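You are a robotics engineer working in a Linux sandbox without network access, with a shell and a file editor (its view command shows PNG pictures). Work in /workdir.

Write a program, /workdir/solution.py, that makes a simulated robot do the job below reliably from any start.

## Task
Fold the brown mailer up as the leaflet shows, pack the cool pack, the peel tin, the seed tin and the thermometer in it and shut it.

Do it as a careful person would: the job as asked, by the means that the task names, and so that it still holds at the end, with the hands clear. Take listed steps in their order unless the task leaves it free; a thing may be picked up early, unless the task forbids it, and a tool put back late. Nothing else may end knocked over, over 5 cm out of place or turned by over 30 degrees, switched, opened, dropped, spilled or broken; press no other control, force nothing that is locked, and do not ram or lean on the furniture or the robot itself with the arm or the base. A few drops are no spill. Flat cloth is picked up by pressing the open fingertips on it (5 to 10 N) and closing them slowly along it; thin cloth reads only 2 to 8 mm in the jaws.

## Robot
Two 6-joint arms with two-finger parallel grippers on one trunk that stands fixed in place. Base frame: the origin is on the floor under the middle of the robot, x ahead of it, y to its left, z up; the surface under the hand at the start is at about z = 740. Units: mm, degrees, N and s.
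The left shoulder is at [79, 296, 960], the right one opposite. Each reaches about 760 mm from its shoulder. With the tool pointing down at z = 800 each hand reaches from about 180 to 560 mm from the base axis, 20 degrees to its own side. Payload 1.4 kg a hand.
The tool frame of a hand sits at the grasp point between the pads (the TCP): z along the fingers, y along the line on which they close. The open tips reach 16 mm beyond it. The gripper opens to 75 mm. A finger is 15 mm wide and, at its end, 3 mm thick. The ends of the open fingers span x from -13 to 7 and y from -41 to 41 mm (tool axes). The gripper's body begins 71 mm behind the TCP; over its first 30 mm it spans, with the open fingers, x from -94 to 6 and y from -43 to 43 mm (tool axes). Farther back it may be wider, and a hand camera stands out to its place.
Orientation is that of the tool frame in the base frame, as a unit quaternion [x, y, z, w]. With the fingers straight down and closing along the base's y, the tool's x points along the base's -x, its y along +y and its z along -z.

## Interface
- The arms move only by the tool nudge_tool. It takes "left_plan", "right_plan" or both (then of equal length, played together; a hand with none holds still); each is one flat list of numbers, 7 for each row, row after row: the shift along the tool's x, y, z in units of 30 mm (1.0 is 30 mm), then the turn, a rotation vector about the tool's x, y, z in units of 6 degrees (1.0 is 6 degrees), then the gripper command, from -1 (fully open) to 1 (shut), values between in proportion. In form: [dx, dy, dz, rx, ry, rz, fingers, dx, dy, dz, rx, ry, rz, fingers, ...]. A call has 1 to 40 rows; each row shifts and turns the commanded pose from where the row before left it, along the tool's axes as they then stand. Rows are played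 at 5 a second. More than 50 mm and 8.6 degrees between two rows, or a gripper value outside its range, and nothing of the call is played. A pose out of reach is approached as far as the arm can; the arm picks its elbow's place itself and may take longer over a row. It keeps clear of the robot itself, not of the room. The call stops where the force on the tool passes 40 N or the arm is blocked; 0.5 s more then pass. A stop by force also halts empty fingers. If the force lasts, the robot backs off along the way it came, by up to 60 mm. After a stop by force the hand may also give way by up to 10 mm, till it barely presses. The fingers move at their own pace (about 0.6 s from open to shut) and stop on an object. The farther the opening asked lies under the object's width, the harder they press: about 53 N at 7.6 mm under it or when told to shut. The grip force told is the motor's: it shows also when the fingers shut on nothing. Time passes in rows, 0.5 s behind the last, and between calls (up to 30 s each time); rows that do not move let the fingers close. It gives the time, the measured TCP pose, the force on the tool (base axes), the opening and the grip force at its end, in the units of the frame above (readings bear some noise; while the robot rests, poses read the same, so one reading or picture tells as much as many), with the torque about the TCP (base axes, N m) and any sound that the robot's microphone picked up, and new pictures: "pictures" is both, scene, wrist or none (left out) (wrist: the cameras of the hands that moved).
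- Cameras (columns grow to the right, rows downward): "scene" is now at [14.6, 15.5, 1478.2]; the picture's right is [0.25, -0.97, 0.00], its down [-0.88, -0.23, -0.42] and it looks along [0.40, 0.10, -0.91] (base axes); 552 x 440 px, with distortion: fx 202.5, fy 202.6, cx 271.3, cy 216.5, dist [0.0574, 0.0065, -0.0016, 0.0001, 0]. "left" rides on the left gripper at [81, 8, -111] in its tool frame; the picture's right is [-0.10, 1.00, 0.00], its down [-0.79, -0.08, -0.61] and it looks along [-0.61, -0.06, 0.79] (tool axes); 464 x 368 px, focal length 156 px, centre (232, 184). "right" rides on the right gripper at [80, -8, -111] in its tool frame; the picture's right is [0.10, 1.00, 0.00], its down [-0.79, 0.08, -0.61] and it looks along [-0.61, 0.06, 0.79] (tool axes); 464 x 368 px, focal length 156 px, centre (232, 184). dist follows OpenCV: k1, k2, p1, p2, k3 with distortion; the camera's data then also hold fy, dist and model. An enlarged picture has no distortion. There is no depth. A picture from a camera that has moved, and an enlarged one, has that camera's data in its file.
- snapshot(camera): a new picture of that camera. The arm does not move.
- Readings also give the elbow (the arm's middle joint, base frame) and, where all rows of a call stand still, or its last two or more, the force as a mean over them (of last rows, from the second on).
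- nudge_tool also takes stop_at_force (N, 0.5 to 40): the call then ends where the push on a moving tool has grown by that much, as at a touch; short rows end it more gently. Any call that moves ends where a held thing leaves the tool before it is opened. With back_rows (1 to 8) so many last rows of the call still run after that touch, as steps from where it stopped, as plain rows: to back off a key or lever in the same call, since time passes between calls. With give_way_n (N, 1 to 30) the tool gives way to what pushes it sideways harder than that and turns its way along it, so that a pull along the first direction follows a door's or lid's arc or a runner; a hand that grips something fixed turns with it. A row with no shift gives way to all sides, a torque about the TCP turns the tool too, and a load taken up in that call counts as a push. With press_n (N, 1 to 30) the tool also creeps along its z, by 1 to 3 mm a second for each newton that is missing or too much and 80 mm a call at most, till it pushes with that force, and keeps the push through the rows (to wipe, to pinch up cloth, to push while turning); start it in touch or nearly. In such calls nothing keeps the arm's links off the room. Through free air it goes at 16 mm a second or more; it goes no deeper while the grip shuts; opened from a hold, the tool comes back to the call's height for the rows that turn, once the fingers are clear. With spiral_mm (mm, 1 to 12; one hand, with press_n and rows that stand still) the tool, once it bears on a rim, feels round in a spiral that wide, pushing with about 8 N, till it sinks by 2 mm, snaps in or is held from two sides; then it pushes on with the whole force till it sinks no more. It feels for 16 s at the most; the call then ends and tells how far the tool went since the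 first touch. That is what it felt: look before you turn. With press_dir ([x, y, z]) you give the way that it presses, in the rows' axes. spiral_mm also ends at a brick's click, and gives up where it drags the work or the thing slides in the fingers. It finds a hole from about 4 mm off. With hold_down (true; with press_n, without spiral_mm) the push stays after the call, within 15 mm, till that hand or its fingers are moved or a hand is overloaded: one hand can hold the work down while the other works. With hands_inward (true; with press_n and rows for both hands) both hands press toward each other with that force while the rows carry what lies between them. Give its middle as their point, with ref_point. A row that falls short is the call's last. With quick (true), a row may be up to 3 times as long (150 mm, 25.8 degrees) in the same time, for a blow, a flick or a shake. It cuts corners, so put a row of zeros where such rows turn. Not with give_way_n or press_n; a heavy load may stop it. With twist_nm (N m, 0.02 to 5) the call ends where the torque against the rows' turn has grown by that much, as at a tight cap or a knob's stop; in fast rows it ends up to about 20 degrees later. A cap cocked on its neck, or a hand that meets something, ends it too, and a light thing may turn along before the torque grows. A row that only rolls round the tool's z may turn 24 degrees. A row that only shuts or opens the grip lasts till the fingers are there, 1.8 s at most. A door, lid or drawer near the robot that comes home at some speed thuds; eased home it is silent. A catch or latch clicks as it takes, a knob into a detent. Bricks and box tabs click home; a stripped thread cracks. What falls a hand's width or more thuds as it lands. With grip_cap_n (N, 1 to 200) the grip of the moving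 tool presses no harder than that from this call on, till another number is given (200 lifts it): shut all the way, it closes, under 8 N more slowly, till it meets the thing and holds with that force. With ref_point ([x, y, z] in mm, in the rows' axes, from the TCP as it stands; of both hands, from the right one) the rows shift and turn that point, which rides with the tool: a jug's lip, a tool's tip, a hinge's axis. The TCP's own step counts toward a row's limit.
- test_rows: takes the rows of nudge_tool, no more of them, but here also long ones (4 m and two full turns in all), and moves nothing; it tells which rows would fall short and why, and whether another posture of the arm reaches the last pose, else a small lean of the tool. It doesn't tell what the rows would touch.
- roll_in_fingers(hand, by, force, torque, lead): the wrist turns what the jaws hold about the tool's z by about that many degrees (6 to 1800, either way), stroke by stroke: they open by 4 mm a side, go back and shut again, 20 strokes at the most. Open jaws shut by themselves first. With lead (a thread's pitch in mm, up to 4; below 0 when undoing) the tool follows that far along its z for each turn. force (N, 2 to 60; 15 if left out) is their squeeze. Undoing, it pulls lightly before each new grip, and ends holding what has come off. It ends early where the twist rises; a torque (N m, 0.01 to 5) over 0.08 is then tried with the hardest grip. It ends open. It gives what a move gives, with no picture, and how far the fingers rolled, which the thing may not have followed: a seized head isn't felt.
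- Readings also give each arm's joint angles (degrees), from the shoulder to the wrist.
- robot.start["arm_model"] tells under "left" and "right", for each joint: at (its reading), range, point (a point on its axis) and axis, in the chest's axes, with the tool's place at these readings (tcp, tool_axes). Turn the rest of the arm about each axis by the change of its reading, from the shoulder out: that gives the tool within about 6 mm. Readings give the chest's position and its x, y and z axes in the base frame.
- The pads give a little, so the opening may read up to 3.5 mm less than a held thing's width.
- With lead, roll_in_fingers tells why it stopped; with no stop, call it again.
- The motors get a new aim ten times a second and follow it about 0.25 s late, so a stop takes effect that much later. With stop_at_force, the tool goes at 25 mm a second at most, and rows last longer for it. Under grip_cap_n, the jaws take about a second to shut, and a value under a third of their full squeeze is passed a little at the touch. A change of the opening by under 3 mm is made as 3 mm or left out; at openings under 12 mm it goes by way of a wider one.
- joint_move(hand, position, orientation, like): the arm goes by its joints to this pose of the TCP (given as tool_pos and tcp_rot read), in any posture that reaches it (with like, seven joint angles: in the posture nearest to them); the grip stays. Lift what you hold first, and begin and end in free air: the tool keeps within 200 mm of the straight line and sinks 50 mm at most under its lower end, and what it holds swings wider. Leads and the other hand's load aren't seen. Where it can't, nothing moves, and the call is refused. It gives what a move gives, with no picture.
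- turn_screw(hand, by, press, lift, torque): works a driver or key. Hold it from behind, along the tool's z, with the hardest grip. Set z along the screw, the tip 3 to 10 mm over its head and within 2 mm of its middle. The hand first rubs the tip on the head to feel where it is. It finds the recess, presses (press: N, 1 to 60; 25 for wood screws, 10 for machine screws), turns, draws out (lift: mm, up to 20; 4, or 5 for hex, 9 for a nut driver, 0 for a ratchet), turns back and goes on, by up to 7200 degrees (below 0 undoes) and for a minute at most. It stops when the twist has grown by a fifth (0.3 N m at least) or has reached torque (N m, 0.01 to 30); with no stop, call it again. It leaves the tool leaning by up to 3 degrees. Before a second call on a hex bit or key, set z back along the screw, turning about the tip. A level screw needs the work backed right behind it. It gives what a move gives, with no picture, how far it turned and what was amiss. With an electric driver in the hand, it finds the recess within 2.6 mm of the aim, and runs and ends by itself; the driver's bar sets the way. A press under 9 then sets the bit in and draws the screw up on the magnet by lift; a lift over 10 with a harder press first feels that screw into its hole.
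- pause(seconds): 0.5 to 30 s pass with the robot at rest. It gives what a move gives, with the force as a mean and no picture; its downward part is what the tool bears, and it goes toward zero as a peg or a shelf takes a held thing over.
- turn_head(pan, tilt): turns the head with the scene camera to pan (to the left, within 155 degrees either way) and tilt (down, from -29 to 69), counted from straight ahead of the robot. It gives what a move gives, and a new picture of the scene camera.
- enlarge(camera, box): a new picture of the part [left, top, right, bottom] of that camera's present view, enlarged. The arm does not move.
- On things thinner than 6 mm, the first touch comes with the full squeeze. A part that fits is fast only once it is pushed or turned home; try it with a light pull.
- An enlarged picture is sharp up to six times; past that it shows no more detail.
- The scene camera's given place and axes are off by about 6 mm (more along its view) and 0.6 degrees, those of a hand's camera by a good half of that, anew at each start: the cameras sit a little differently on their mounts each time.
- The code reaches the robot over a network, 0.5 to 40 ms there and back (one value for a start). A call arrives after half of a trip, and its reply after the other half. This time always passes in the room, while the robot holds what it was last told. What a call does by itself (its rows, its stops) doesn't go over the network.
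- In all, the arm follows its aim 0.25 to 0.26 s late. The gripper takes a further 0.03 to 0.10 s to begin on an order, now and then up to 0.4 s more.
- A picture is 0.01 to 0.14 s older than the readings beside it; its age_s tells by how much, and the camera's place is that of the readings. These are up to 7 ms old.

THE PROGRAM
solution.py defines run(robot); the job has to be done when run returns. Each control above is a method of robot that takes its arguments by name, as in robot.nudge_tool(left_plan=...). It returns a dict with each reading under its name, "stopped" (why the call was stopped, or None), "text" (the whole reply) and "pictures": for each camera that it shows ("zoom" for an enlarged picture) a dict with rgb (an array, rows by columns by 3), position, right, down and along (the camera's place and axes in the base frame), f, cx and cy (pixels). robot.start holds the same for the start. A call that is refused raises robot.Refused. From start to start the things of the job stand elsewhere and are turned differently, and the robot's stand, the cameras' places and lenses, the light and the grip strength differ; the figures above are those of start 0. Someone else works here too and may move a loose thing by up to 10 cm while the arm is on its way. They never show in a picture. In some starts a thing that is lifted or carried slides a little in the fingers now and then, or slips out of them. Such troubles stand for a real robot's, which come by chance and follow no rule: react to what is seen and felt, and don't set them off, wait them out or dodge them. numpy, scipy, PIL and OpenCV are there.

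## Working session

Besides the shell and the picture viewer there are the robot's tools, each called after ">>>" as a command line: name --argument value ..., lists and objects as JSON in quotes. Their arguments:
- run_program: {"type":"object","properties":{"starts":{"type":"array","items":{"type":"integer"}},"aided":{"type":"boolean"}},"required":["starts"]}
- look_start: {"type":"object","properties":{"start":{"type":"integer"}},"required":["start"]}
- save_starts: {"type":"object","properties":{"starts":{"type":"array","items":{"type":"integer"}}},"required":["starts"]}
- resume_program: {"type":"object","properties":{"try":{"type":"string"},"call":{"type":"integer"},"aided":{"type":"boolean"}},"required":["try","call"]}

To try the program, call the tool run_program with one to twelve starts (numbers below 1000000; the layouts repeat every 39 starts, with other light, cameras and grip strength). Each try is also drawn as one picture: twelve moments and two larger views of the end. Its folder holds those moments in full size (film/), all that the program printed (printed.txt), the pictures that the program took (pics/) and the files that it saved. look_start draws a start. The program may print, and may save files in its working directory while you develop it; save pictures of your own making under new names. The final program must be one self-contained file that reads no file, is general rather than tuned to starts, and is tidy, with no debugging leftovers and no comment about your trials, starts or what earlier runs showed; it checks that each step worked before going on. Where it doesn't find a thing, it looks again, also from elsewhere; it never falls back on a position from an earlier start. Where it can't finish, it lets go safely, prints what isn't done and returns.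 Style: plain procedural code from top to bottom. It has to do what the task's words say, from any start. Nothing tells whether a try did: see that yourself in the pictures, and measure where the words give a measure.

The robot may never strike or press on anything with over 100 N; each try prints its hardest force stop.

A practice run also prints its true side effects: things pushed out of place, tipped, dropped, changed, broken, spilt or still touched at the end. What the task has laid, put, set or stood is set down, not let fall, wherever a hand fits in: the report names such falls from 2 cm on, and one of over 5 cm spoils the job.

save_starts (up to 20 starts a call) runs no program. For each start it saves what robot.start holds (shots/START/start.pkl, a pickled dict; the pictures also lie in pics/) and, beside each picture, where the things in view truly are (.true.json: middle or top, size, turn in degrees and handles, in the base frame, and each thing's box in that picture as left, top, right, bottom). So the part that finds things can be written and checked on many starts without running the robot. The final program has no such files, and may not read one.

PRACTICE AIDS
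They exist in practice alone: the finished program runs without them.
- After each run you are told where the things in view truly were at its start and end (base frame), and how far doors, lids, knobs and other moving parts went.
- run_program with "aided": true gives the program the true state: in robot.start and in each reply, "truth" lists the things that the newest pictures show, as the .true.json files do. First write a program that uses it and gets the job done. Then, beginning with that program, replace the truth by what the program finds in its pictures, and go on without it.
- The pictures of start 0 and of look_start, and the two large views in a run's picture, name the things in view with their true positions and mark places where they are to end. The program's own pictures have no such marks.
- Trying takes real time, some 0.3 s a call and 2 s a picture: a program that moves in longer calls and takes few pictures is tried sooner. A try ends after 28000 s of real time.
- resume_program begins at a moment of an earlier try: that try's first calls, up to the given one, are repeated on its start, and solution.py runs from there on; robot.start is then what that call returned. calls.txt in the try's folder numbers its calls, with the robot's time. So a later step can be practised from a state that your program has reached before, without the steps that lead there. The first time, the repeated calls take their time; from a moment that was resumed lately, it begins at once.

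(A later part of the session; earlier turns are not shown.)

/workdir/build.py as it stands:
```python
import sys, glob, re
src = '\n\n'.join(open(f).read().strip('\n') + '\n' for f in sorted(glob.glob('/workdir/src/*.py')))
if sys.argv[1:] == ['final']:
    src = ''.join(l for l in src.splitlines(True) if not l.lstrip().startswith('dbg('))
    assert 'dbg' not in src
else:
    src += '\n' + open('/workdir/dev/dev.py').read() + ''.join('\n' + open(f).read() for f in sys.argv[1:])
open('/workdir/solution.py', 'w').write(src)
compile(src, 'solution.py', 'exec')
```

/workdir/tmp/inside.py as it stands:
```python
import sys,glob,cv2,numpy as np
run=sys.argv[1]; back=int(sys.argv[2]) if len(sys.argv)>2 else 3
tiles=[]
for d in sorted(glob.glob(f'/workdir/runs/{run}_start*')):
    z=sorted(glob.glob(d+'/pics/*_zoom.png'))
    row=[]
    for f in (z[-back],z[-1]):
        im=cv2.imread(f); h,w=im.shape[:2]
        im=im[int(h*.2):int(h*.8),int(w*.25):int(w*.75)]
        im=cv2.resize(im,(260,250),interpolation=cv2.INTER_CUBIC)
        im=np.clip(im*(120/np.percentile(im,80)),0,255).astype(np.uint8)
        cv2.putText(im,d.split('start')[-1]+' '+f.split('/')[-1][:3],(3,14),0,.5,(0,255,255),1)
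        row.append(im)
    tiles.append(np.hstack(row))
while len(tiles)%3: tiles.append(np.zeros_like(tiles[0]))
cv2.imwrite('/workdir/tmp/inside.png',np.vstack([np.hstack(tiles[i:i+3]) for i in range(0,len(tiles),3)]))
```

```bash
cd /workdir; python3 tmp/inside.py 135 5; python3 build.py
```

```text
(no output)
```

View /workdir/tmp/inside.png

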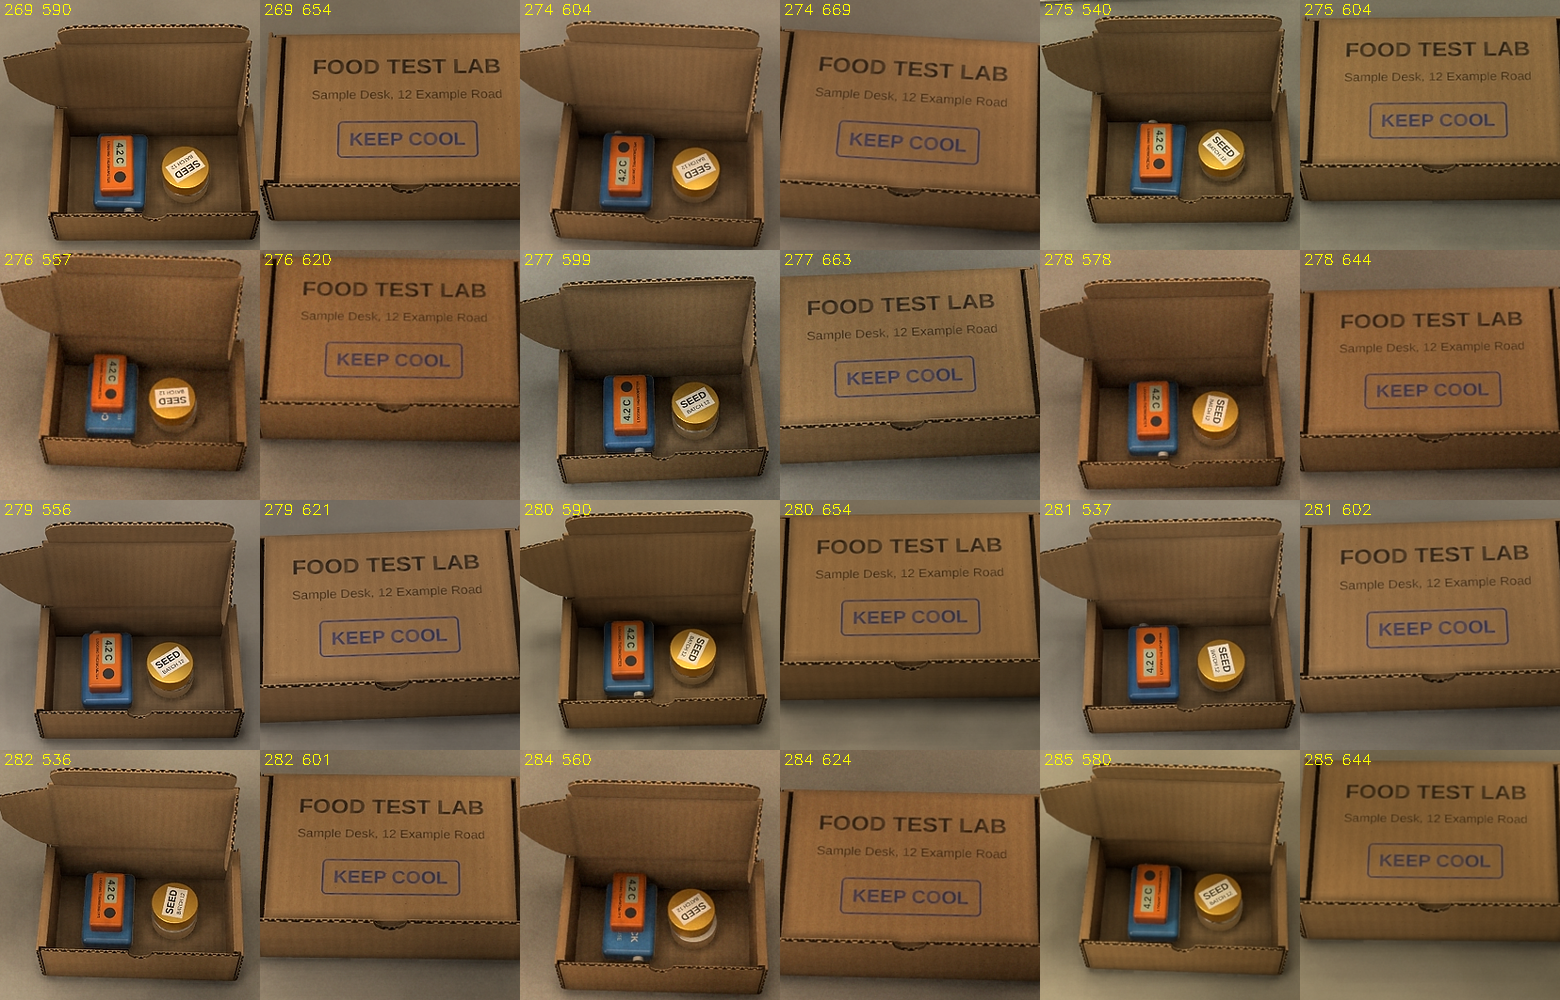

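>>> run_program --starts '[286,287,288,289,290,291,292,293,294,296,297,298]'

```text
start 286: the program ran to its end; ended at 1086 s after 595 calls; force stops 0; side effects: none; picture: runs/136_start286/film.png
truly, at the start (base frame, mm): brown mailer middle [472.0, -59.0, 741.0], turned -77.0 degrees; cool pack middle [552.0, 259.0, 749.0], turned -160.0 degrees; brown mailer inside top [476.0, -58.0, 743.0], turned -77.0 degrees; peel tin middle [692.0, 362.0, 749.0], turned -152.0 degrees; seed tin middle [466.0, -368.0, 749.0], turned 3.0 degrees; thermometer middle [380.0, -319.0, 748.0], turned 174.0 degrees; brown mailer right front ear middle [415.0, -189.0, 741.0], turned to -0.0 degrees (shut 90.0, open 0.0); brown mailer front wall middle [389.0, -77.0, 741.0], turned to 0.0 degrees (shut 90.0, open 0.0); brown mailer right outer wall middle [499.0, -178.0, 741.0], turned to -0.0 degrees (shut 90.0, open 0.0); brown mailer right wall top middle [506.0, -210.0, 741.0], turned to 0.0 degrees (shut 90.0, open 0.0); brown mailer right inner wall middle [513.0, -241.0, 741.0], turned to 0.0 degrees (shut 90.0, open 0.0); brown mailer right back ear middle [579.0, -152.0, 741.0], turned to 0.0 degrees (shut 90.0, open 0.0); brown mailer left front ear middle [365.0, 35.0, 741.0], turned to -0.0 degrees (shut 90.0, open 0.0); brown mailer back wall middle [556.0, -40.0, 741.0], turned to -0.0 degrees (shut 90.0, open 0.0); brown mailer left outer wall middle [445.0, 61.0, 741.0], turned to -0.0 degrees (shut 90.0, open 0.0); brown mailer left wall top middle [438.0, 92.0, 741.0], turned to 0.0 degrees (shut 90.0, open 0.0)
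truly, at the end (base frame, mm): brown mailer middle [393.0, 10.0, 741.0], turned -88.0 degrees; brown mailer left wall top middle [390.0, 100.0, 799.0], turned to 92.8 degrees (shut 90.0, open 0.0); brown mailer left front ear middle [358.0, 99.0, 770.0], turned to 89.5 degrees (shut 90.0, open 0.0); brown mailer left outer wall middle [390.0, 103.0, 771.0], turned to 89.5 degrees (shut 90.0, open 0.0); brown mailer right wall top middle [396.0, -80.0, 799.0], turned to 90.6 degrees (shut 90.0, open 0.0); brown mailer right front ear middle [364.0, -81.0, 770.0], turned to 89.5 degrees (shut 90.0, open 0.0); brown mailer left inner wall middle [390.0, 96.0, 771.0], turned to 86.5 degrees (shut 90.0, open 0.0); brown mailer left lid wing middle [391.0, 90.0, 776.0], turned to 95.4 degrees (shut 90.0, open 0.0); brown mailer right outer wall middle [396.0, -84.0, 771.0], turned to 89.5 degrees (shut 90.0, open 0.0); brown mailer right inner wall middle [395.0, -76.0, 771.0], turned to 88.7 degrees (shut 90.0, open 0.0); brown mailer right lid wing middle [396.0, -70.0, 776.0], turned to 95.4 degrees (shut 90.0, open 0.0); brown mailer front wall middle [336.0, 8.0, 770.0], turned to 89.1 degrees (shut 90.0, open 0.0); brown mailer tuck flap middle [339.0, 8.0, 769.0], turned to 88.5 degrees (shut 90.0, open 0.0); brown mailer lid middle [393.0, 10.0, 797.0], turned to 91.1 degrees (shut 90.0, open 0.0); brown mailer back wall middle [449.0, 12.0, 771.0], turned to 91.3 degrees (shut 90.0, open 0.0)
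truly, parts that move: brown mailer right front ear turns from 90 (shut) to 0 (open) degrees: -0 at the start, -30.6 to 145 on the way, 89.5 at the end; brown mailer front wall turns from 90 (shut) to 0 (open) degrees: 0 at the start, 0 to 147.5 on the way, 89.1 at the end; brown mailer right outer wall turns from 90 (shut) to 0 (open) degrees: -0 at the start, -0.2 to 90.4 on the way, 89.5 at the end; brown mailer right wall top turns from 90 (shut) to 0 (open) degrees: 0 at the start, -0.3 to 93.5 on the way, 90.6 at the end; brown mailer right inner wall turns from 90 (shut) to 0 (open) degrees: 0 at the start, 0 to 111.7 on the way, 88.7 at the end; brown mailer right back ear turns from 90 (shut) to 0 (open) degrees: 0 at the start, -59.4 to 141.4 on the way, 89.5 at the end; brown mailer left front ear turns from 90 (shut) to 0 (open) degrees: -0 at the start, -30.6 to 146.9 on the way, 89.5 at the end; brown mailer back wall turns from 90 (shut) to 0 (open) degrees: -0 at the start, -0.1 to 156.8 on the way, 91.3 at the end
138 AGAIN sliding the blank into place
146 AGAIN sliding the blank into place
154 AGAIN sliding the blank into place
221 STOPPED stopped in row 6 (left hand): the held thing left the tool; the commanded pose i
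350 STOPPED stopped in row 4 (right hand): the held thing left the tool; the commanded pose 
352 STOPPED stopped in row 8 (right hand): the held thing left the tool; the commanded pose 
353 STOPPED stopped in row 1 (right hand): the held thing left the tool; the commanded pose 
354 STOPPED stopped in row 2 (right hand): the held thing left the tool; the commanded pose 
355 STOPPED stopped in row 1 (right hand): the held thing left the tool; the commanded pose 
356 STOPPED stopped in row 1 (right hand): the held thing left the tool; the commanded pose 
357 STOPPED stopped in row 2 (right hand): the held thing left the tool; the commanded pose 
358 STOPPED stopped in row 2 (right hand): the held thing left the tool; the commanded pose 
359 STOPPED stopped in row 2 (right hand): the held thing left the tool; the commanded pose 
360 STOPPED stopped in row 2 (right hand): the held thing left the tool; the commanded pose 
405 STOPPED stopped in row 8 (left hand): the held thing left the tool; the commanded pose i
406 STOPPED stopped in row 2 (left hand): the held thing left the tool; the commanded pose i
407 STOPPED stopped in row 2 (left hand): the held thing left the tool; the commanded pose i
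568 AGAIN shutting the lid
The mailer is folded, packed and shut.

start 287: the program ran to its end; ended at 1063 s after 575 calls; force stops 0; side effects: none; picture: runs/136_start287/film.png
truly, at the start (base frame, mm): brown mailer middle [485.0, -81.0, 741.0], turned 143.0 degrees; cool pack middle [591.0, 151.0, 749.0], turned 30.0 degrees; brown mailer inside top [482.0, -84.0, 743.0], turned 143.0 degrees; peel tin middle [426.0, 287.0, 749.0], turned 79.0 degrees; seed tin middle [353.0, -461.0, 749.0], turned -169.0 degrees; thermometer middle [672.0, -282.0, 748.0], turned 36.0 degrees; brown mailer tuck flap middle [334.0, -280.0, 741.0], turned to -0.0 degrees (shut 90.0, open 0.0); brown mailer lid middle [382.0, -216.0, 741.0], turned to -0.0 degrees (shut 90.0, open 0.0); brown mailer left lid wing middle [464.0, -279.0, 741.0], turned to 0.0 degrees (shut 90.0, open 0.0); brown mailer right lid wing middle [300.0, -154.0, 741.0], turned to 0.0 degrees (shut 90.0, open 0.0); brown mailer back wall middle [433.0, -149.0, 741.0], turned to -0.0 degrees (shut 90.0, open 0.0); brown mailer left back ear middle [525.0, -217.0, 741.0], turned to 0.0 degrees (shut 90.0, open 0.0); brown mailer right back ear middle [342.0, -78.0, 741.0], turned to 0.0 degrees (shut 90.0, open 0.0); brown mailer left outer wall middle [582.0, -155.0, 741.0], turned to -0.0 degrees (shut 90.0, open 0.0); brown mailer right outer wall middle [387.0, -7.0, 741.0], turned to -0.0 degrees (shut 90.0, open 0.0); brown mailer left wall top middle [608.0, -174.0, 741.0], turned to 0.0 degrees (shut 90.0, open 0.0)
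truly, at the end (base frame, mm): brown mailer middle [407.0, -2.0, 741.0], turned -91.0 degrees; brown mailer left wall top middle [408.0, 88.0, 799.0], turned to 92.7 degrees (shut 90.0, open 0.0); brown mailer left front ear middle [376.0, 89.0, 770.0], turned to 89.5 degrees (shut 90.0, open 0.0); brown mailer right wall top middle [406.0, -92.0, 800.0], turned to 88.3 degrees (shut 90.0, open 0.0); brown mailer right front ear middle [374.0, -92.0, 770.0], turned to 89.5 degrees (shut 90.0, open 0.0); brown mailer left outer wall middle [408.0, 92.0, 771.0], turned to 89.5 degrees (shut 90.0, open 0.0); brown mailer right outer wall middle [406.0, -96.0, 771.0], turned to 89.5 degrees (shut 90.0, open 0.0); brown mailer left inner wall middle [408.0, 84.0, 771.0], turned to 86.6 degrees (shut 90.0, open 0.0); brown mailer left lid wing middle [408.0, 78.0, 776.0], turned to 95.5 degrees (shut 90.0, open 0.0); brown mailer right inner wall middle [406.0, -88.0, 771.0], turned to 91.0 degrees (shut 90.0, open 0.0); brown mailer right lid wing middle [406.0, -82.0, 776.0], turned to 95.3 degrees (shut 90.0, open 0.0); brown mailer front wall middle [350.0, -1.0, 770.0], turned to 89.1 degrees (shut 90.0, open 0.0); brown mailer tuck flap middle [353.0, -1.0, 769.0], turned to 88.5 degrees (shut 90.0, open 0.0); brown mailer lid middle [407.0, -2.0, 797.0], turned to 91.1 degrees (shut 90.0, open 0.0); brown mailer back wall middle [463.0, -3.0, 771.0], turned to 91.3 degrees (shut 90.0, open 0.0)
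truly, parts that move: brown mailer tuck flap turns from 90 (shut) to 0 (open) degrees: -0 at the start, -0.1 to 130.9 on the way, 88.5 at the end; brown mailer lid turns from 90 (shut) to 0 (open) degrees: -0 at the start, -61.5 to 91.1 on the way, 91.1 at the end; brown mailer left lid wing turns from 90 (shut) to 0 (open) degrees: 0 at the start, -7.4 to 161.2 on the way, 95.5 at the end; brown mailer right lid wing turns from 90 (shut) to 0 (open) degrees: 0 at the start, 0 to 160.9 on the way, 95.3 at the end; brown mailer back wall turns from 90 (shut) to 0 (open) degrees: -0 at the start, -0.1 to 158.2 on the way, 91.3 at the end; brown mailer left back ear turns from 90 (shut) to 0 (open) degrees: 0 at the start, -63.6 to 144.8 on the way, 89.5 at the end; brown mailer right back ear turns from 90 (shut) to 0 (open) degrees: 0 at the start, -63.6 to 145.3 on the way, 89.5 at the end; brown mailer left outer wall turns from 90 (shut) to 0 (open) degrees: -0 at the start, -0.1 to 90.4 on the way, 89.5 at the end
138 AGAIN sliding the blank into place
146 AGAIN sliding the blank into place
343 STOPPED stopped in row 8 (right hand): the held thing left the tool; the commanded pose 
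387 STOPPED stopped in row 8 (left hand): the held thing left the tool; the commanded pose i
548 AGAIN shutting the lid
The mailer is folded, packed and shut.

start 288: the program ran to its end; ended at 1094 s after 595 calls; force stops 1, the hardest at 40 N; side effects: none; picture: runs/136_start288/film.png
truly, at the start (base frame, mm): brown mailer middle [456.0, 115.0, 741.0], turned 116.0 degrees; cool pack middle [410.0, 356.0, 749.0], turned -10.0 degrees; brown mailer inside top [452.0, 113.0, 743.0], turned 116.0 degrees; peel tin middle [275.0, 334.0, 749.0], turned -105.0 degrees; seed tin middle [351.0, -181.0, 749.0], turned 133.0 degrees; thermometer middle [508.0, -223.0, 748.0], turned -115.0 degrees; brown mailer tuck flap middle [231.0, 6.0, 741.0], turned to -0.0 degrees (shut 90.0, open 0.0); brown mailer right back ear middle [330.0, 182.0, 741.0], turned to 0.0 degrees (shut 90.0, open 0.0); brown mailer lid middle [303.0, 41.0, 741.0], turned to -0.0 degrees (shut 90.0, open 0.0); brown mailer right wall top middle [389.0, 254.0, 741.0], turned to 0.0 degrees (shut 90.0, open 0.0); brown mailer right inner wall middle [375.0, 283.0, 741.0], turned to 0.0 degrees (shut 90.0, open 0.0); brown mailer right outer wall middle [403.0, 225.0, 741.0], turned to -0.0 degrees (shut 90.0, open 0.0); brown mailer left lid wing middle [347.0, -52.0, 741.0], turned to 0.0 degrees (shut 90.0, open 0.0); brown mailer right lid wing middle [258.0, 134.0, 741.0], turned to 0.0 degrees (shut 90.0, open 0.0); brown mailer back wall middle [379.0, 78.0, 741.0], turned to -0.0 degrees (shut 90.0, open 0.0); brown mailer left back ear middle [430.0, -25.0, 741.0], turned to 0.0 degrees (shut 90.0, open 0.0)
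truly, at the end (base frame, mm): brown mailer middle [413.0, -6.0, 741.0], turned -90.0 degrees; brown mailer right wall top middle [412.0, -97.0, 799.0], turned to 91.8 degrees (shut 90.0, open 0.0); brown mailer right front ear middle [380.0, -96.0, 770.0], turned to 89.5 degrees (shut 90.0, open 0.0); brown mailer left wall top middle [413.0, 84.0, 799.0], turned to 93.0 degrees (shut 90.0, open 0.0); brown mailer left front ear middle [381.0, 84.0, 770.0], turned to 89.5 degrees (shut 90.0, open 0.0); brown mailer right outer wall middle [412.0, -100.0, 771.0], turned to 89.5 degrees (shut 90.0, open 0.0); brown mailer left outer wall middle [413.0, 87.0, 771.0], turned to 89.5 degrees (shut 90.0, open 0.0); brown mailer right inner wall middle [412.0, -93.0, 771.0], turned to 87.5 degrees (shut 90.0, open 0.0); brown mailer right lid wing middle [413.0, -87.0, 776.0], turned to 94.4 degrees (shut 90.0, open 0.0); brown mailer left inner wall middle [413.0, 80.0, 771.0], turned to 86.3 degrees (shut 90.0, open 0.0); brown mailer left lid wing middle [413.0, 75.0, 776.0], turned to 91.8 degrees (shut 90.0, open 0.0); brown mailer front wall middle [356.0, -6.0, 770.0], turned to 89.1 degrees (shut 90.0, open 0.0); brown mailer tuck flap middle [359.0, -6.0, 769.0], turned to 88.5 degrees (shut 90.0, open 0.0); brown mailer lid middle [413.0, -6.0, 797.0], turned to 91.1 degrees (shut 90.0, open 0.0); brown mailer back wall middle [469.0, -7.0, 771.0], turned to 91.3 degrees (shut 90.0, open 0.0)
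truly, parts that move: brown mailer tuck flap turns from 90 (shut) to 0 (open) degrees: -0 at the start, -0 to 127.8 on the way, 88.5 at the end; brown mailer right back ear turns from 90 (shut) to 0 (open) degrees: 0 at the start, -64.9 to 143.4 on the way, 89.5 at the end; brown mailer lid turns from 90 (shut) to 0 (open) degrees: -0 at the start, -60.8 to 91.1 on the way, 91.1 at the end; brown mailer right wall top turns from 90 (shut) to 0 (open) degrees: 0 at the start, -0.6 to 95 on the way, 91.8 at the end; brown mailer right inner wall turns from 90 (shut) to 0 (open) degrees: 0 at the start, -0.2 to 111.2 on the way, 87.5 at the end; brown mailer right outer wall turns from 90 (shut) to 0 (open) degrees: -0 at the start, -0.2 to 90.5 on the way, 89.5 at the end; brown mailer left lid wing turns from 90 (shut) to 0 (open) degrees: 0 at the start, -7.1 to 155.1 on the way, 91.8 at the end; brown mailer right lid wing turns from 90 (shut) to 0 (open) degrees: 0 at the start, 0 to 159.3 on the way, 94.4 at the end
160 AGAIN sliding the blank into place
229 STOPPED stopped in row 6 (right hand): the held thing left the tool; the commanded pose 
268 STOPPED stopped in row 18 (right hand): the force on the tool passed its limit at 40 N (
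361 STOPPED stopped in row 8 (right hand): the held thing left the tool; the commanded pose 
406 STOPPED stopped in row 8 (left hand): the held thing left the tool; the commanded pose i
567 AGAIN shutting the lid
579 STOPPED stopped in row 1 (right hand): the held thing left the tool; the commanded pose 
The mailer is folded, packed and shut.

start 289: the program ran to its end; ended at 1068 s after 566 calls; force stops 0; side effects: none; picture: runs/136_start289/film.png
truly, at the start (base frame, mm): brown mailer middle [311.0, 61.0, 741.0], turned -8.0 degrees; cool pack middle [257.0, 406.0, 749.0], turned 79.0 degrees; brown mailer inside top [312.0, 65.0, 743.0], turned -8.0 degrees; peel tin middle [391.0, 410.0, 749.0], turned 61.0 degrees; seed tin middle [265.0, -301.0, 749.0], turned -75.0 degrees; thermometer middle [327.0, -138.0, 748.0], turned -161.0 degrees; brown mailer lid middle [336.0, 228.0, 741.0], turned to -0.0 degrees (shut 90.0, open 0.0); brown mailer back wall middle [324.0, 146.0, 741.0], turned to -0.0 degrees (shut 90.0, open 0.0); brown mailer tuck flap middle [348.0, 308.0, 741.0], turned to -0.0 degrees (shut 90.0, open 0.0); brown mailer left lid wing middle [234.0, 245.0, 741.0], turned to 0.0 degrees (shut 90.0, open 0.0); brown mailer right lid wing middle [438.0, 214.0, 741.0], turned to 0.0 degrees (shut 90.0, open 0.0); brown mailer left back ear middle [210.0, 161.0, 741.0], turned to 0.0 degrees (shut 90.0, open 0.0); brown mailer right back ear middle [437.0, 127.0, 741.0], turned to 0.0 degrees (shut 90.0, open 0.0); brown mailer front wall middle [299.0, -23.0, 741.0], turned to 0.0 degrees (shut 90.0, open 0.0); brown mailer left front ear middle [185.0, -6.0, 741.0], turned to -0.0 degrees (shut 90.0, open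 0.0); brown mailer left outer wall middle [190.0, 79.0, 741.0], turned to -0.0 degrees (shut 90.0, open 0.0)
truly, at the end (base frame, mm): brown mailer middle [409.0, 4.0, 741.0], turned -85.0 degrees; brown mailer left wall top middle [402.0, 94.0, 799.0], turned to 93.0 degrees (shut 90.0, open 0.0); brown mailer left front ear middle [370.0, 91.0, 770.0], turned to 89.5 degrees (shut 90.0, open 0.0); brown mailer right front ear middle [385.0, -88.0, 770.0], turned to 89.5 degrees (shut 90.0, open 0.0); brown mailer right wall top middle [417.0, -86.0, 799.0], turned to 92.0 degrees (shut 90.0, open 0.0); brown mailer left outer wall middle [402.0, 97.0, 771.0], turned to 89.5 degrees (shut 90.0, open 0.0); brown mailer left inner wall middle [402.0, 90.0, 771.0], turned to 86.3 degrees (shut 90.0, open 0.0); brown mailer right outer wall middle [417.0, -89.0, 771.0], turned to 89.5 degrees (shut 90.0, open 0.0); brown mailer left lid wing middle [403.0, 85.0, 776.0], turned to 92.8 degrees (shut 90.0, open 0.0); brown mailer right inner wall middle [416.0, -82.0, 771.0], turned to 87.2 degrees (shut 90.0, open 0.0); brown mailer right lid wing middle [416.0, -76.0, 776.0], turned to 93.6 degrees (shut 90.0, open 0.0); brown mailer front wall middle [353.0, 0.0, 770.0], turned to 89.1 degrees (shut 90.0, open 0.0); brown mailer tuck flap middle [356.0, 0.0, 769.0], turned to 88.5 degrees (shut 90.0, open 0.0); brown mailer lid middle [410.0, 4.0, 797.0], turned to 91.1 degrees (shut 90.0, open 0.0); brown mailer back wall middle [465.0, 9.0, 771.0], turned to 91.3 degrees (shut 90.0, open 0.0)
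truly, parts that move: brown mailer lid turns from 90 (shut) to 0 (open) degrees: -0 at the start, -51.3 to 91.1 on the way, 91.1 at the end; brown mailer back wall turns from 90 (shut) to 0 (open) degrees: -0 at the start, -0.4 to 149.4 on the way, 91.3 at the end; brown mailer tuck flap turns from 90 (shut) to 0 (open) degrees: -0 at the start, -0 to 126.1 on the way, 88.5 at the end; brown mailer left lid wing turns from 90 (shut) to 0 (open) degrees: 0 at the start, 0 to 156.6 on the way, 92.8 at the end; brown mailer right lid wing turns from 90 (shut) to 0 (open) degrees: 0 at the start, -6.7 to 158.8 on the way, 93.6 at the end; brown mailer left back ear turns from 90 (shut) to 0 (open) degrees: 0 at the start, -32.9 to 141.8 on the way, 89.5 at the end; brown mailer right back ear turns from 90 (shut) to 0 (open) degrees: 0 at the start, -32.9 to 141.4 on the way, 89.5 at the end; brown mailer front wall turns from 90 (shut) to 0 (open) degrees: 0 at the start, -0.3 to 147.8 on the way, 89.1 at the end
183 AGAIN lifting the tuck flap
303 AGAIN lifting the right inner wall
338 STOPPED stopped in row 7 (right hand): the held thing left the tool; the commanded pose 
382 STOPPED stopped in row 8 (left hand): the held thing left the tool; the commanded pose i
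538 AGAIN shutting the lid
551 STOPPED stopped in row 8 (right hand): the held thing left the tool; the commanded pose 
The mailer is folded, packed and shut.

start 290: the program ran to its end; ended at 1024 s after 535 calls; force stops 0; side effects: none; picture: runs/136_start290/film.png
truly, at the start (base frame, mm): brown mailer middle [403.0, 22.0, 741.0], turned -63.0 degrees; cool pack middle [422.0, 327.0, 749.0], turned -160.0 degrees; brown mailer inside top [406.0, 24.0, 743.0], turned -63.0 degrees; peel tin middle [566.0, 306.0, 749.0], turned 51.0 degrees; seed tin middle [600.0, -388.0, 749.0], turned -100.0 degrees; thermometer middle [510.0, -399.0, 748.0], turned 86.0 degrees; brown mailer right front ear middle [379.0, -118.0, 741.0], turned to -0.0 degrees (shut 90.0, open 0.0); brown mailer right wall top middle [472.0, -116.0, 741.0], turned to 0.0 degrees (shut 90.0, open 0.0); brown mailer right inner wall middle [486.0, -145.0, 741.0], turned to 0.0 degrees (shut 90.0, open 0.0); brown mailer right outer wall middle [458.0, -87.0, 741.0], turned to -0.0 degrees (shut 90.0, open 0.0); brown mailer front wall middle [326.0, -16.0, 741.0], turned to 0.0 degrees (shut 90.0, open 0.0); brown mailer left front ear middle [276.0, 87.0, 741.0], turned to -0.0 degrees (shut 90.0, open 0.0); brown mailer left wall top middle [333.0, 160.0, 741.0], turned to 0.0 degrees (shut 90.0, open 0.0); brown mailer left outer wall middle [348.0, 132.0, 741.0], turned to -0.0 degrees (shut 90.0, open 0.0); brown mailer left inner wall middle [319.0, 189.0, 741.0], turned to 0.0 degrees (shut 90.0, open 0.0); brown mailer right back ear middle [529.0, -43.0, 741.0], turned to 0.0 degrees (shut 90.0, open 0.0)
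truly, at the end (base frame, mm): brown mailer middle [411.0, 5.0, 741.0], turned -87.0 degrees; brown mailer left wall top middle [407.0, 95.0, 799.0], turned to 93.4 degrees (shut 90.0, open 0.0); brown mailer left front ear middle [375.0, 93.0, 770.0], turned to 89.5 degrees (shut 90.0, open 0.0); brown mailer right wall top middle [415.0, -86.0, 799.0], turned to 91.8 degrees (shut 90.0, open 0.0); brown mailer right front ear middle [383.0, -87.0, 770.0], turned to 89.5 degrees (shut 90.0, open 0.0); brown mailer left outer wall middle [407.0, 98.0, 771.0], turned to 89.5 degrees (shut 90.0, open 0.0); brown mailer left inner wall middle [407.0, 91.0, 771.0], turned to 85.9 degrees (shut 90.0, open 0.0); brown mailer left lid wing middle [407.0, 85.0, 776.0], turned to 93.2 degrees (shut 90.0, open 0.0); brown mailer right outer wall middle [415.0, -89.0, 771.0], turned to 89.5 degrees (shut 90.0, open 0.0); brown mailer right inner wall middle [415.0, -82.0, 771.0], turned to 87.5 degrees (shut 90.0, open 0.0); brown mailer right lid wing middle [415.0, -75.0, 776.0], turned to 96.1 degrees (shut 90.0, open 0.0); brown mailer front wall middle [354.0, 2.0, 770.0], turned to 89.1 degrees (shut 90.0, open 0.0); brown mailer tuck flap middle [357.0, 2.0, 769.0], turned to 88.5 degrees (shut 90.0, open 0.0); brown mailer lid middle [411.0, 5.0, 797.0], turned to 91.1 degrees (shut 90.0, open 0.0); brown mailer back wall middle [467.0, 7.0, 771.0], turned to 91.3 degrees (shut 90.0, open 0.0)
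truly, parts that move: brown mailer right front ear turns from 90 (shut) to 0 (open) degrees: -0 at the start, -45.4 to 144.2 on the way, 89.5 at the end; brown mailer right wall top turns from 90 (shut) to 0 (open) degrees: 0 at the start, -0.2 to 97.8 on the way, 91.8 at the end; brown mailer right inner wall turns from 90 (shut) to 0 (open) degrees: 0 at the start, 0 to 114.7 on the way, 87.5 at the end; brown mailer right outer wall turns from 90 (shut) to 0 (open) degrees: -0 at the start, -0.2 to 90.4 on the way, 89.5 at the end; brown mailer front wall turns from 90 (shut) to 0 (open) degrees: 0 at the start, 0 to 151.2 on the way, 89.1 at the end; brown mailer left front ear turns from 90 (shut) to 0 (open) degrees: -0 at the start, -45.4 to 146 on the way, 89.5 at the end; brown mailer left wall top turns from 90 (shut) to 0 (open) degrees: 0 at the start, -0.3 to 99.3 on the way, 93.4 at the end; brown mailer left outer wall turns from 90 (shut) to 0 (open) degrees: -0 at the start, -0.4 to 90.5 on the way, 89.5 at the end
111 AGAIN sliding the blank into place
179 STOPPED stopped in row 6 (left hand): the held thing left the tool; the commanded pose i
311 STOPPED stopped in row 8 (right hand): the held thing left the tool; the commanded pose 
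356 STOPPED stopped in row 8 (left hand): the held thing left the tool; the commanded pose i
507 AGAIN shutting the lid
516 STOPPED stopped in row 16 (right hand): the held thing left the tool; the commanded pose
The mailer is folded, packed and shut.

start 291: the program ran to its end; ended at 1086 s after 583 calls; force stops 0; side effects: none; picture: runs/136_start291/film.png
truly, at the start (base frame, mm): brown mailer middle [321.0, 62.0, 741.0], turned -103.0 degrees; cool pack middle [561.0, 279.0, 749.0], turned -116.0 degrees; brown mailer inside top [325.0, 61.0, 743.0], turned -103.0 degrees; peel tin middle [525.0, 392.0, 749.0], turned 106.0 degrees; seed tin middle [528.0, -186.0, 749.0], turned -19.0 degrees; thermometer middle [570.0, -335.0, 748.0], turned -129.0 degrees; brown mailer left front ear middle [264.0, 192.0, 741.0], turned to -0.0 degrees (shut 90.0, open 0.0); brown mailer left outer wall middle [348.0, 181.0, 741.0], turned to -0.0 degrees (shut 90.0, open 0.0); brown mailer left wall top middle [355.0, 213.0, 741.0], turned to 0.0 degrees (shut 90.0, open 0.0); brown mailer left inner wall middle [362.0, 244.0, 741.0], turned to 0.0 degrees (shut 90.0, open 0.0); brown mailer front wall middle [238.0, 81.0, 741.0], turned to 0.0 degrees (shut 90.0, open 0.0); brown mailer left back ear middle [428.0, 155.0, 741.0], turned to 0.0 degrees (shut 90.0, open 0.0); brown mailer back wall middle [404.0, 43.0, 741.0], turned to -0.0 degrees (shut 90.0, open 0.0); brown mailer right front ear middle [213.0, -32.0, 741.0], turned to -0.0 degrees (shut 90.0, open 0.0); brown mailer left lid wing middle [510.0, 124.0, 741.0], turned to 0.0 degrees (shut 90.0, open 0.0); brown mailer right outer wall middle [293.0, -58.0, 741.0], turned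 to -0.0 degrees (shut 90.0, open 0.0)
truly, at the end (base frame, mm): brown mailer middle [414.0, 6.0, 741.0], turned -89.0 degrees; brown mailer left wall top middle [412.0, 96.0, 799.0], turned to 93.1 degrees (shut 90.0, open 0.0); brown mailer left front ear middle [380.0, 95.0, 770.0], turned to 89.5 degrees (shut 90.0, open 0.0); brown mailer left outer wall middle [412.0, 99.0, 771.0], turned to 89.5 degrees (shut 90.0, open 0.0); brown mailer left inner wall middle [412.0, 92.0, 771.0], turned to 86.1 degrees (shut 90.0, open 0.0); brown mailer right wall top middle [416.0, -85.0, 799.0], turned to 91.9 degrees (shut 90.0, open 0.0); brown mailer right front ear middle [384.0, -85.0, 770.0], turned to 89.5 degrees (shut 90.0, open 0.0); brown mailer left lid wing middle [412.0, 86.0, 776.0], turned to 95.0 degrees (shut 90.0, open 0.0); brown mailer right outer wall middle [416.0, -88.0, 771.0], turned to 89.5 degrees (shut 90.0, open 0.0); brown mailer right inner wall middle [416.0, -81.0, 771.0], turned to 87.4 degrees (shut 90.0, open 0.0); brown mailer right lid wing middle [416.0, -74.0, 776.0], turned to 96.1 degrees (shut 90.0, open 0.0); brown mailer front wall middle [357.0, 4.0, 770.0], turned to 89.1 degrees (shut 90.0, open 0.0); brown mailer tuck flap middle [360.0, 4.0, 769.0], turned to 88.5 degrees (shut 90.0, open 0.0); brown mailer lid middle [414.0, 6.0, 797.0], turned to 91.1 degrees (shut 90.0, open 0.0); brown mailer back wall middle [470.0, 7.0, 771.0], turned to 91.3 degrees (shut 90.0, open 0.0)
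truly, parts that move: brown mailer left front ear turns from 90 (shut) to 0 (open) degrees: -0 at the start, -31.2 to 147.1 on the way, 89.5 at the end; brown mailer left outer wall turns from 90 (shut) to 0 (open) degrees: -0 at the start, -0.2 to 90.5 on the way, 89.5 at the end; brown mailer left wall top turns from 90 (shut) to 0 (open) degrees: 0 at the start, -1.2 to 99.2 on the way, 93.1 at the end; brown mailer left inner wall turns from 90 (shut) to 0 (open) degrees: 0 at the start, 0 to 110.2 on the way, 86.1 at the end; brown mailer front wall turns from 90 (shut) to 0 (open) degrees: 0 at the start, -0.1 to 147.7 on the way, 89.1 at the end; brown mailer left back ear turns from 90 (shut) to 0 (open) degrees: 0 at the start, -58.4 to 144 on the way, 89.5 at the end; brown mailer back wall turns from 90 (shut) to 0 (open) degrees: -0 at the start, -0.1 to 156.5 on the way, 91.3 at the end; brown mailer right front ear turns from 90 (shut) to 0 (open) degrees: -0 at the start, -31.2 to 144 on the way, 89.5 at the end
133 AGAIN sliding the blank into place
141 AGAIN sliding the blank into place
338 STOPPED stopped in row 4 (right hand): the held thing left the tool; the commanded pose 
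340 STOPPED stopped in row 7 (right hand): the held thing left the tool; the commanded pose 
384 STOPPED stopped in row 8 (left hand): the held thing left the tool; the commanded pose i
451 FAILED packing the seed tin the thing is no longer there
458 AGAIN packing the seed tin
556 AGAIN shutting the lid
The mailer is folded, packed and shut.

start 292: the program ran to its end; ended at 1099 s after 581 calls; force stops 1, the hardest at 40 N; side effects: none; picture: runs/136_start292/film.png
truly, at the start (base frame, mm): brown mailer middle [387.0, -90.0, 741.0], turned -86.0 degrees; cool pack middle [481.0, 183.0, 749.0], turned 70.0 degrees; brown mailer inside top [391.0, -90.0, 743.0], turned -86.0 degrees; peel tin middle [263.0, 197.0, 749.0], turned -123.0 degrees; seed tin middle [561.0, -302.0, 749.0], turned 132.0 degrees; thermometer middle [310.0, -372.0, 748.0], turned 103.0 degrees; brown mailer left front ear middle [294.0, 18.0, 741.0], turned to -0.0 degrees (shut 90.0, open 0.0); brown mailer left outer wall middle [377.0, 32.0, 741.0], turned to -0.0 degrees (shut 90.0, open 0.0); brown mailer left wall top middle [375.0, 64.0, 741.0], turned to 0.0 degrees (shut 90.0, open 0.0); brown mailer right front ear middle [312.0, -211.0, 741.0], turned to -0.0 degrees (shut 90.0, open 0.0); brown mailer left inner wall middle [372.0, 96.0, 741.0], turned to 0.0 degrees (shut 90.0, open 0.0); brown mailer right outer wall middle [396.0, -212.0, 741.0], turned to -0.0 degrees (shut 90.0, open 0.0); brown mailer right wall top middle [399.0, -244.0, 741.0], turned to 0.0 degrees (shut 90.0, open 0.0); brown mailer front wall middle [302.0, -97.0, 741.0], turned to 0.0 degrees (shut 90.0, open 0.0); brown mailer right inner wall middle [401.0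, -276.0, 741.0], turned to 0.0 degrees (shut 90.0, open 0.0); brown mailer right back ear middle [480.0, -198.0, 741.0], turned to 0.0 degrees (shut 90.0, open 0.0)
truly, at the end (base frame, mm): brown mailer middle [404.0, 12.0, 741.0], turned -91.0 degrees; brown mailer left wall top middle [406.0, 102.0, 799.0], turned to 92.7 degrees (shut 90.0, open 0.0); brown mailer left front ear middle [374.0, 103.0, 770.0], turned to 89.5 degrees (shut 90.0, open 0.0); brown mailer left outer wall middle [406.0, 105.0, 771.0], turned to 89.5 degrees (shut 90.0, open 0.0); brown mailer left inner wall middle [406.0, 98.0, 771.0], turned to 86.5 degrees (shut 90.0, open 0.0); brown mailer right wall top middle [402.0, -78.0, 799.0], turned to 91.7 degrees (shut 90.0, open 0.0); brown mailer left lid wing middle [406.0, 92.0, 776.0], turned to 96.1 degrees (shut 90.0, open 0.0); brown mailer right front ear middle [370.0, -78.0, 770.0], turned to 89.5 degrees (shut 90.0, open 0.0); brown mailer right outer wall middle [402.0, -82.0, 771.0], turned to 89.5 degrees (shut 90.0, open 0.0); brown mailer right inner wall middle [402.0, -75.0, 771.0], turned to 87.6 degrees (shut 90.0, open 0.0); brown mailer right lid wing middle [403.0, -68.0, 776.0], turned to 95.7 degrees (shut 90.0, open 0.0); brown mailer front wall middle [347.0, 13.0, 770.0], turned to 89.1 degrees (shut 90.0, open 0.0); brown mailer tuck flap middle [350.0, 13.0, 769.0], turned to 88.4 degrees (shut 90.0, open 0.0); brown mailer lid middle [404.0, 12.0, 797.0], turned to 91.1 degrees (shut 90.0, open 0.0); brown mailer back wall middle [460.0, 11.0, 771.0], turned to 91.3 degrees (shut 90.0, open 0.0)
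truly, parts that move: brown mailer left front ear turns from 90 (shut) to 0 (open) degrees: -0 at the start, -25.5 to 146.6 on the way, 89.5 at the end; brown mailer left outer wall turns from 90 (shut) to 0 (open) degrees: -0 at the start, -0.1 to 90.5 on the way, 89.5 at the end; brown mailer left wall top turns from 90 (shut) to 0 (open) degrees: 0 at the start, -0.5 to 99.5 on the way, 92.7 at the end; brown mailer right front ear turns from 90 (shut) to 0 (open) degrees: -0 at the start, -25.5 to 147.1 on the way, 89.5 at the end; brown mailer left inner wall turns from 90 (shut) to 0 (open) degrees: 0 at the start, -0.4 to 108.9 on the way, 86.5 at the end; brown mailer right outer wall turns from 90 (shut) to 0 (open) degrees: -0 at the start, -0.2 to 90.5 on the way, 89.5 at the end; brown mailer right wall top turns from 90 (shut) to 0 (open) degrees: 0 at the start, -0.5 to 93.7 on the way, 91.7 at the end; brown mailer front wall turns from 90 (shut) to 0 (open) degrees: 0 at the start, -0.1 to 145.5 on the way, 89.1 at the end
133 AGAIN sliding the blank into place
146 AGAIN sliding the blank into place
150 STOPPED stopped in row 1 (right hand): the arm was blocked (hand on something outside); 
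150 FAILED sliding the blank into place stopped in row 1 (right hand): the arm was blocked (hand on something outside); the commanded pose is now the measured one
158 AGAIN sliding the blank into place
262 STOPPED stopped in row 12 (left hand): the force on the tool passed its limit at 40 N (t
353 STOPPED stopped in row 8 (right hand): the held thing left the tool; the commanded pose 
554 AGAIN shutting the lid
The mailer is folded, packed and shut.

start 293: the program ran to its end; ended at 1191 s after 645 calls; force stops 1, the hardest at 42 N; side effects: none; picture: runs/136_start293/film.png
truly, at the start (base frame, mm): brown mailer middle [356.0, 3.0, 741.0], turned 16.0 degrees; cool pack middle [250.0, 310.0, 749.0], turned 170.0 degrees; brown mailer inside top [355.0, 6.0, 743.0], turned 16.0 degrees; peel tin middle [576.0, 310.0, 749.0], turned 18.0 degrees; seed tin middle [506.0, -219.0, 749.0], turned 147.0 degrees; thermometer middle [245.0, -253.0, 748.0], turned 177.0 degrees; brown mailer left front ear middle [268.0, -109.0, 741.0], turned to -0.0 degrees (shut 90.0, open 0.0); brown mailer front wall middle [379.0, -80.0, 741.0], turned to 0.0 degrees (shut 90.0, open 0.0); brown mailer lid middle [311.0, 166.0, 741.0], turned to -0.0 degrees (shut 90.0, open 0.0); brown mailer left outer wall middle [238.0, -30.0, 741.0], turned to -0.0 degrees (shut 90.0, open 0.0); brown mailer back wall middle [333.0, 85.0, 741.0], turned to -0.0 degrees (shut 90.0, open 0.0); brown mailer left wall top middle [207.0, -39.0, 741.0], turned to -0.0 degrees (shut 90.0, open 0.0); brown mailer left lid wing middle [211.0, 139.0, 741.0], turned to 0.0 degrees (shut 90.0, open 0.0); brown mailer tuck flap middle [289.0, 243.0, 741.0], turned to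 -0.0 degrees (shut 90.0, open 0.0); brown mailer left inner wall middle [177.0, -48.0, 741.0], turned to 0.0 degrees (shut 90.0, open 0.0); brown mailer right lid wing middle [410.0, 194.0, 741.0], turned to 0.0 degrees (shut 90.0, open 0.0)
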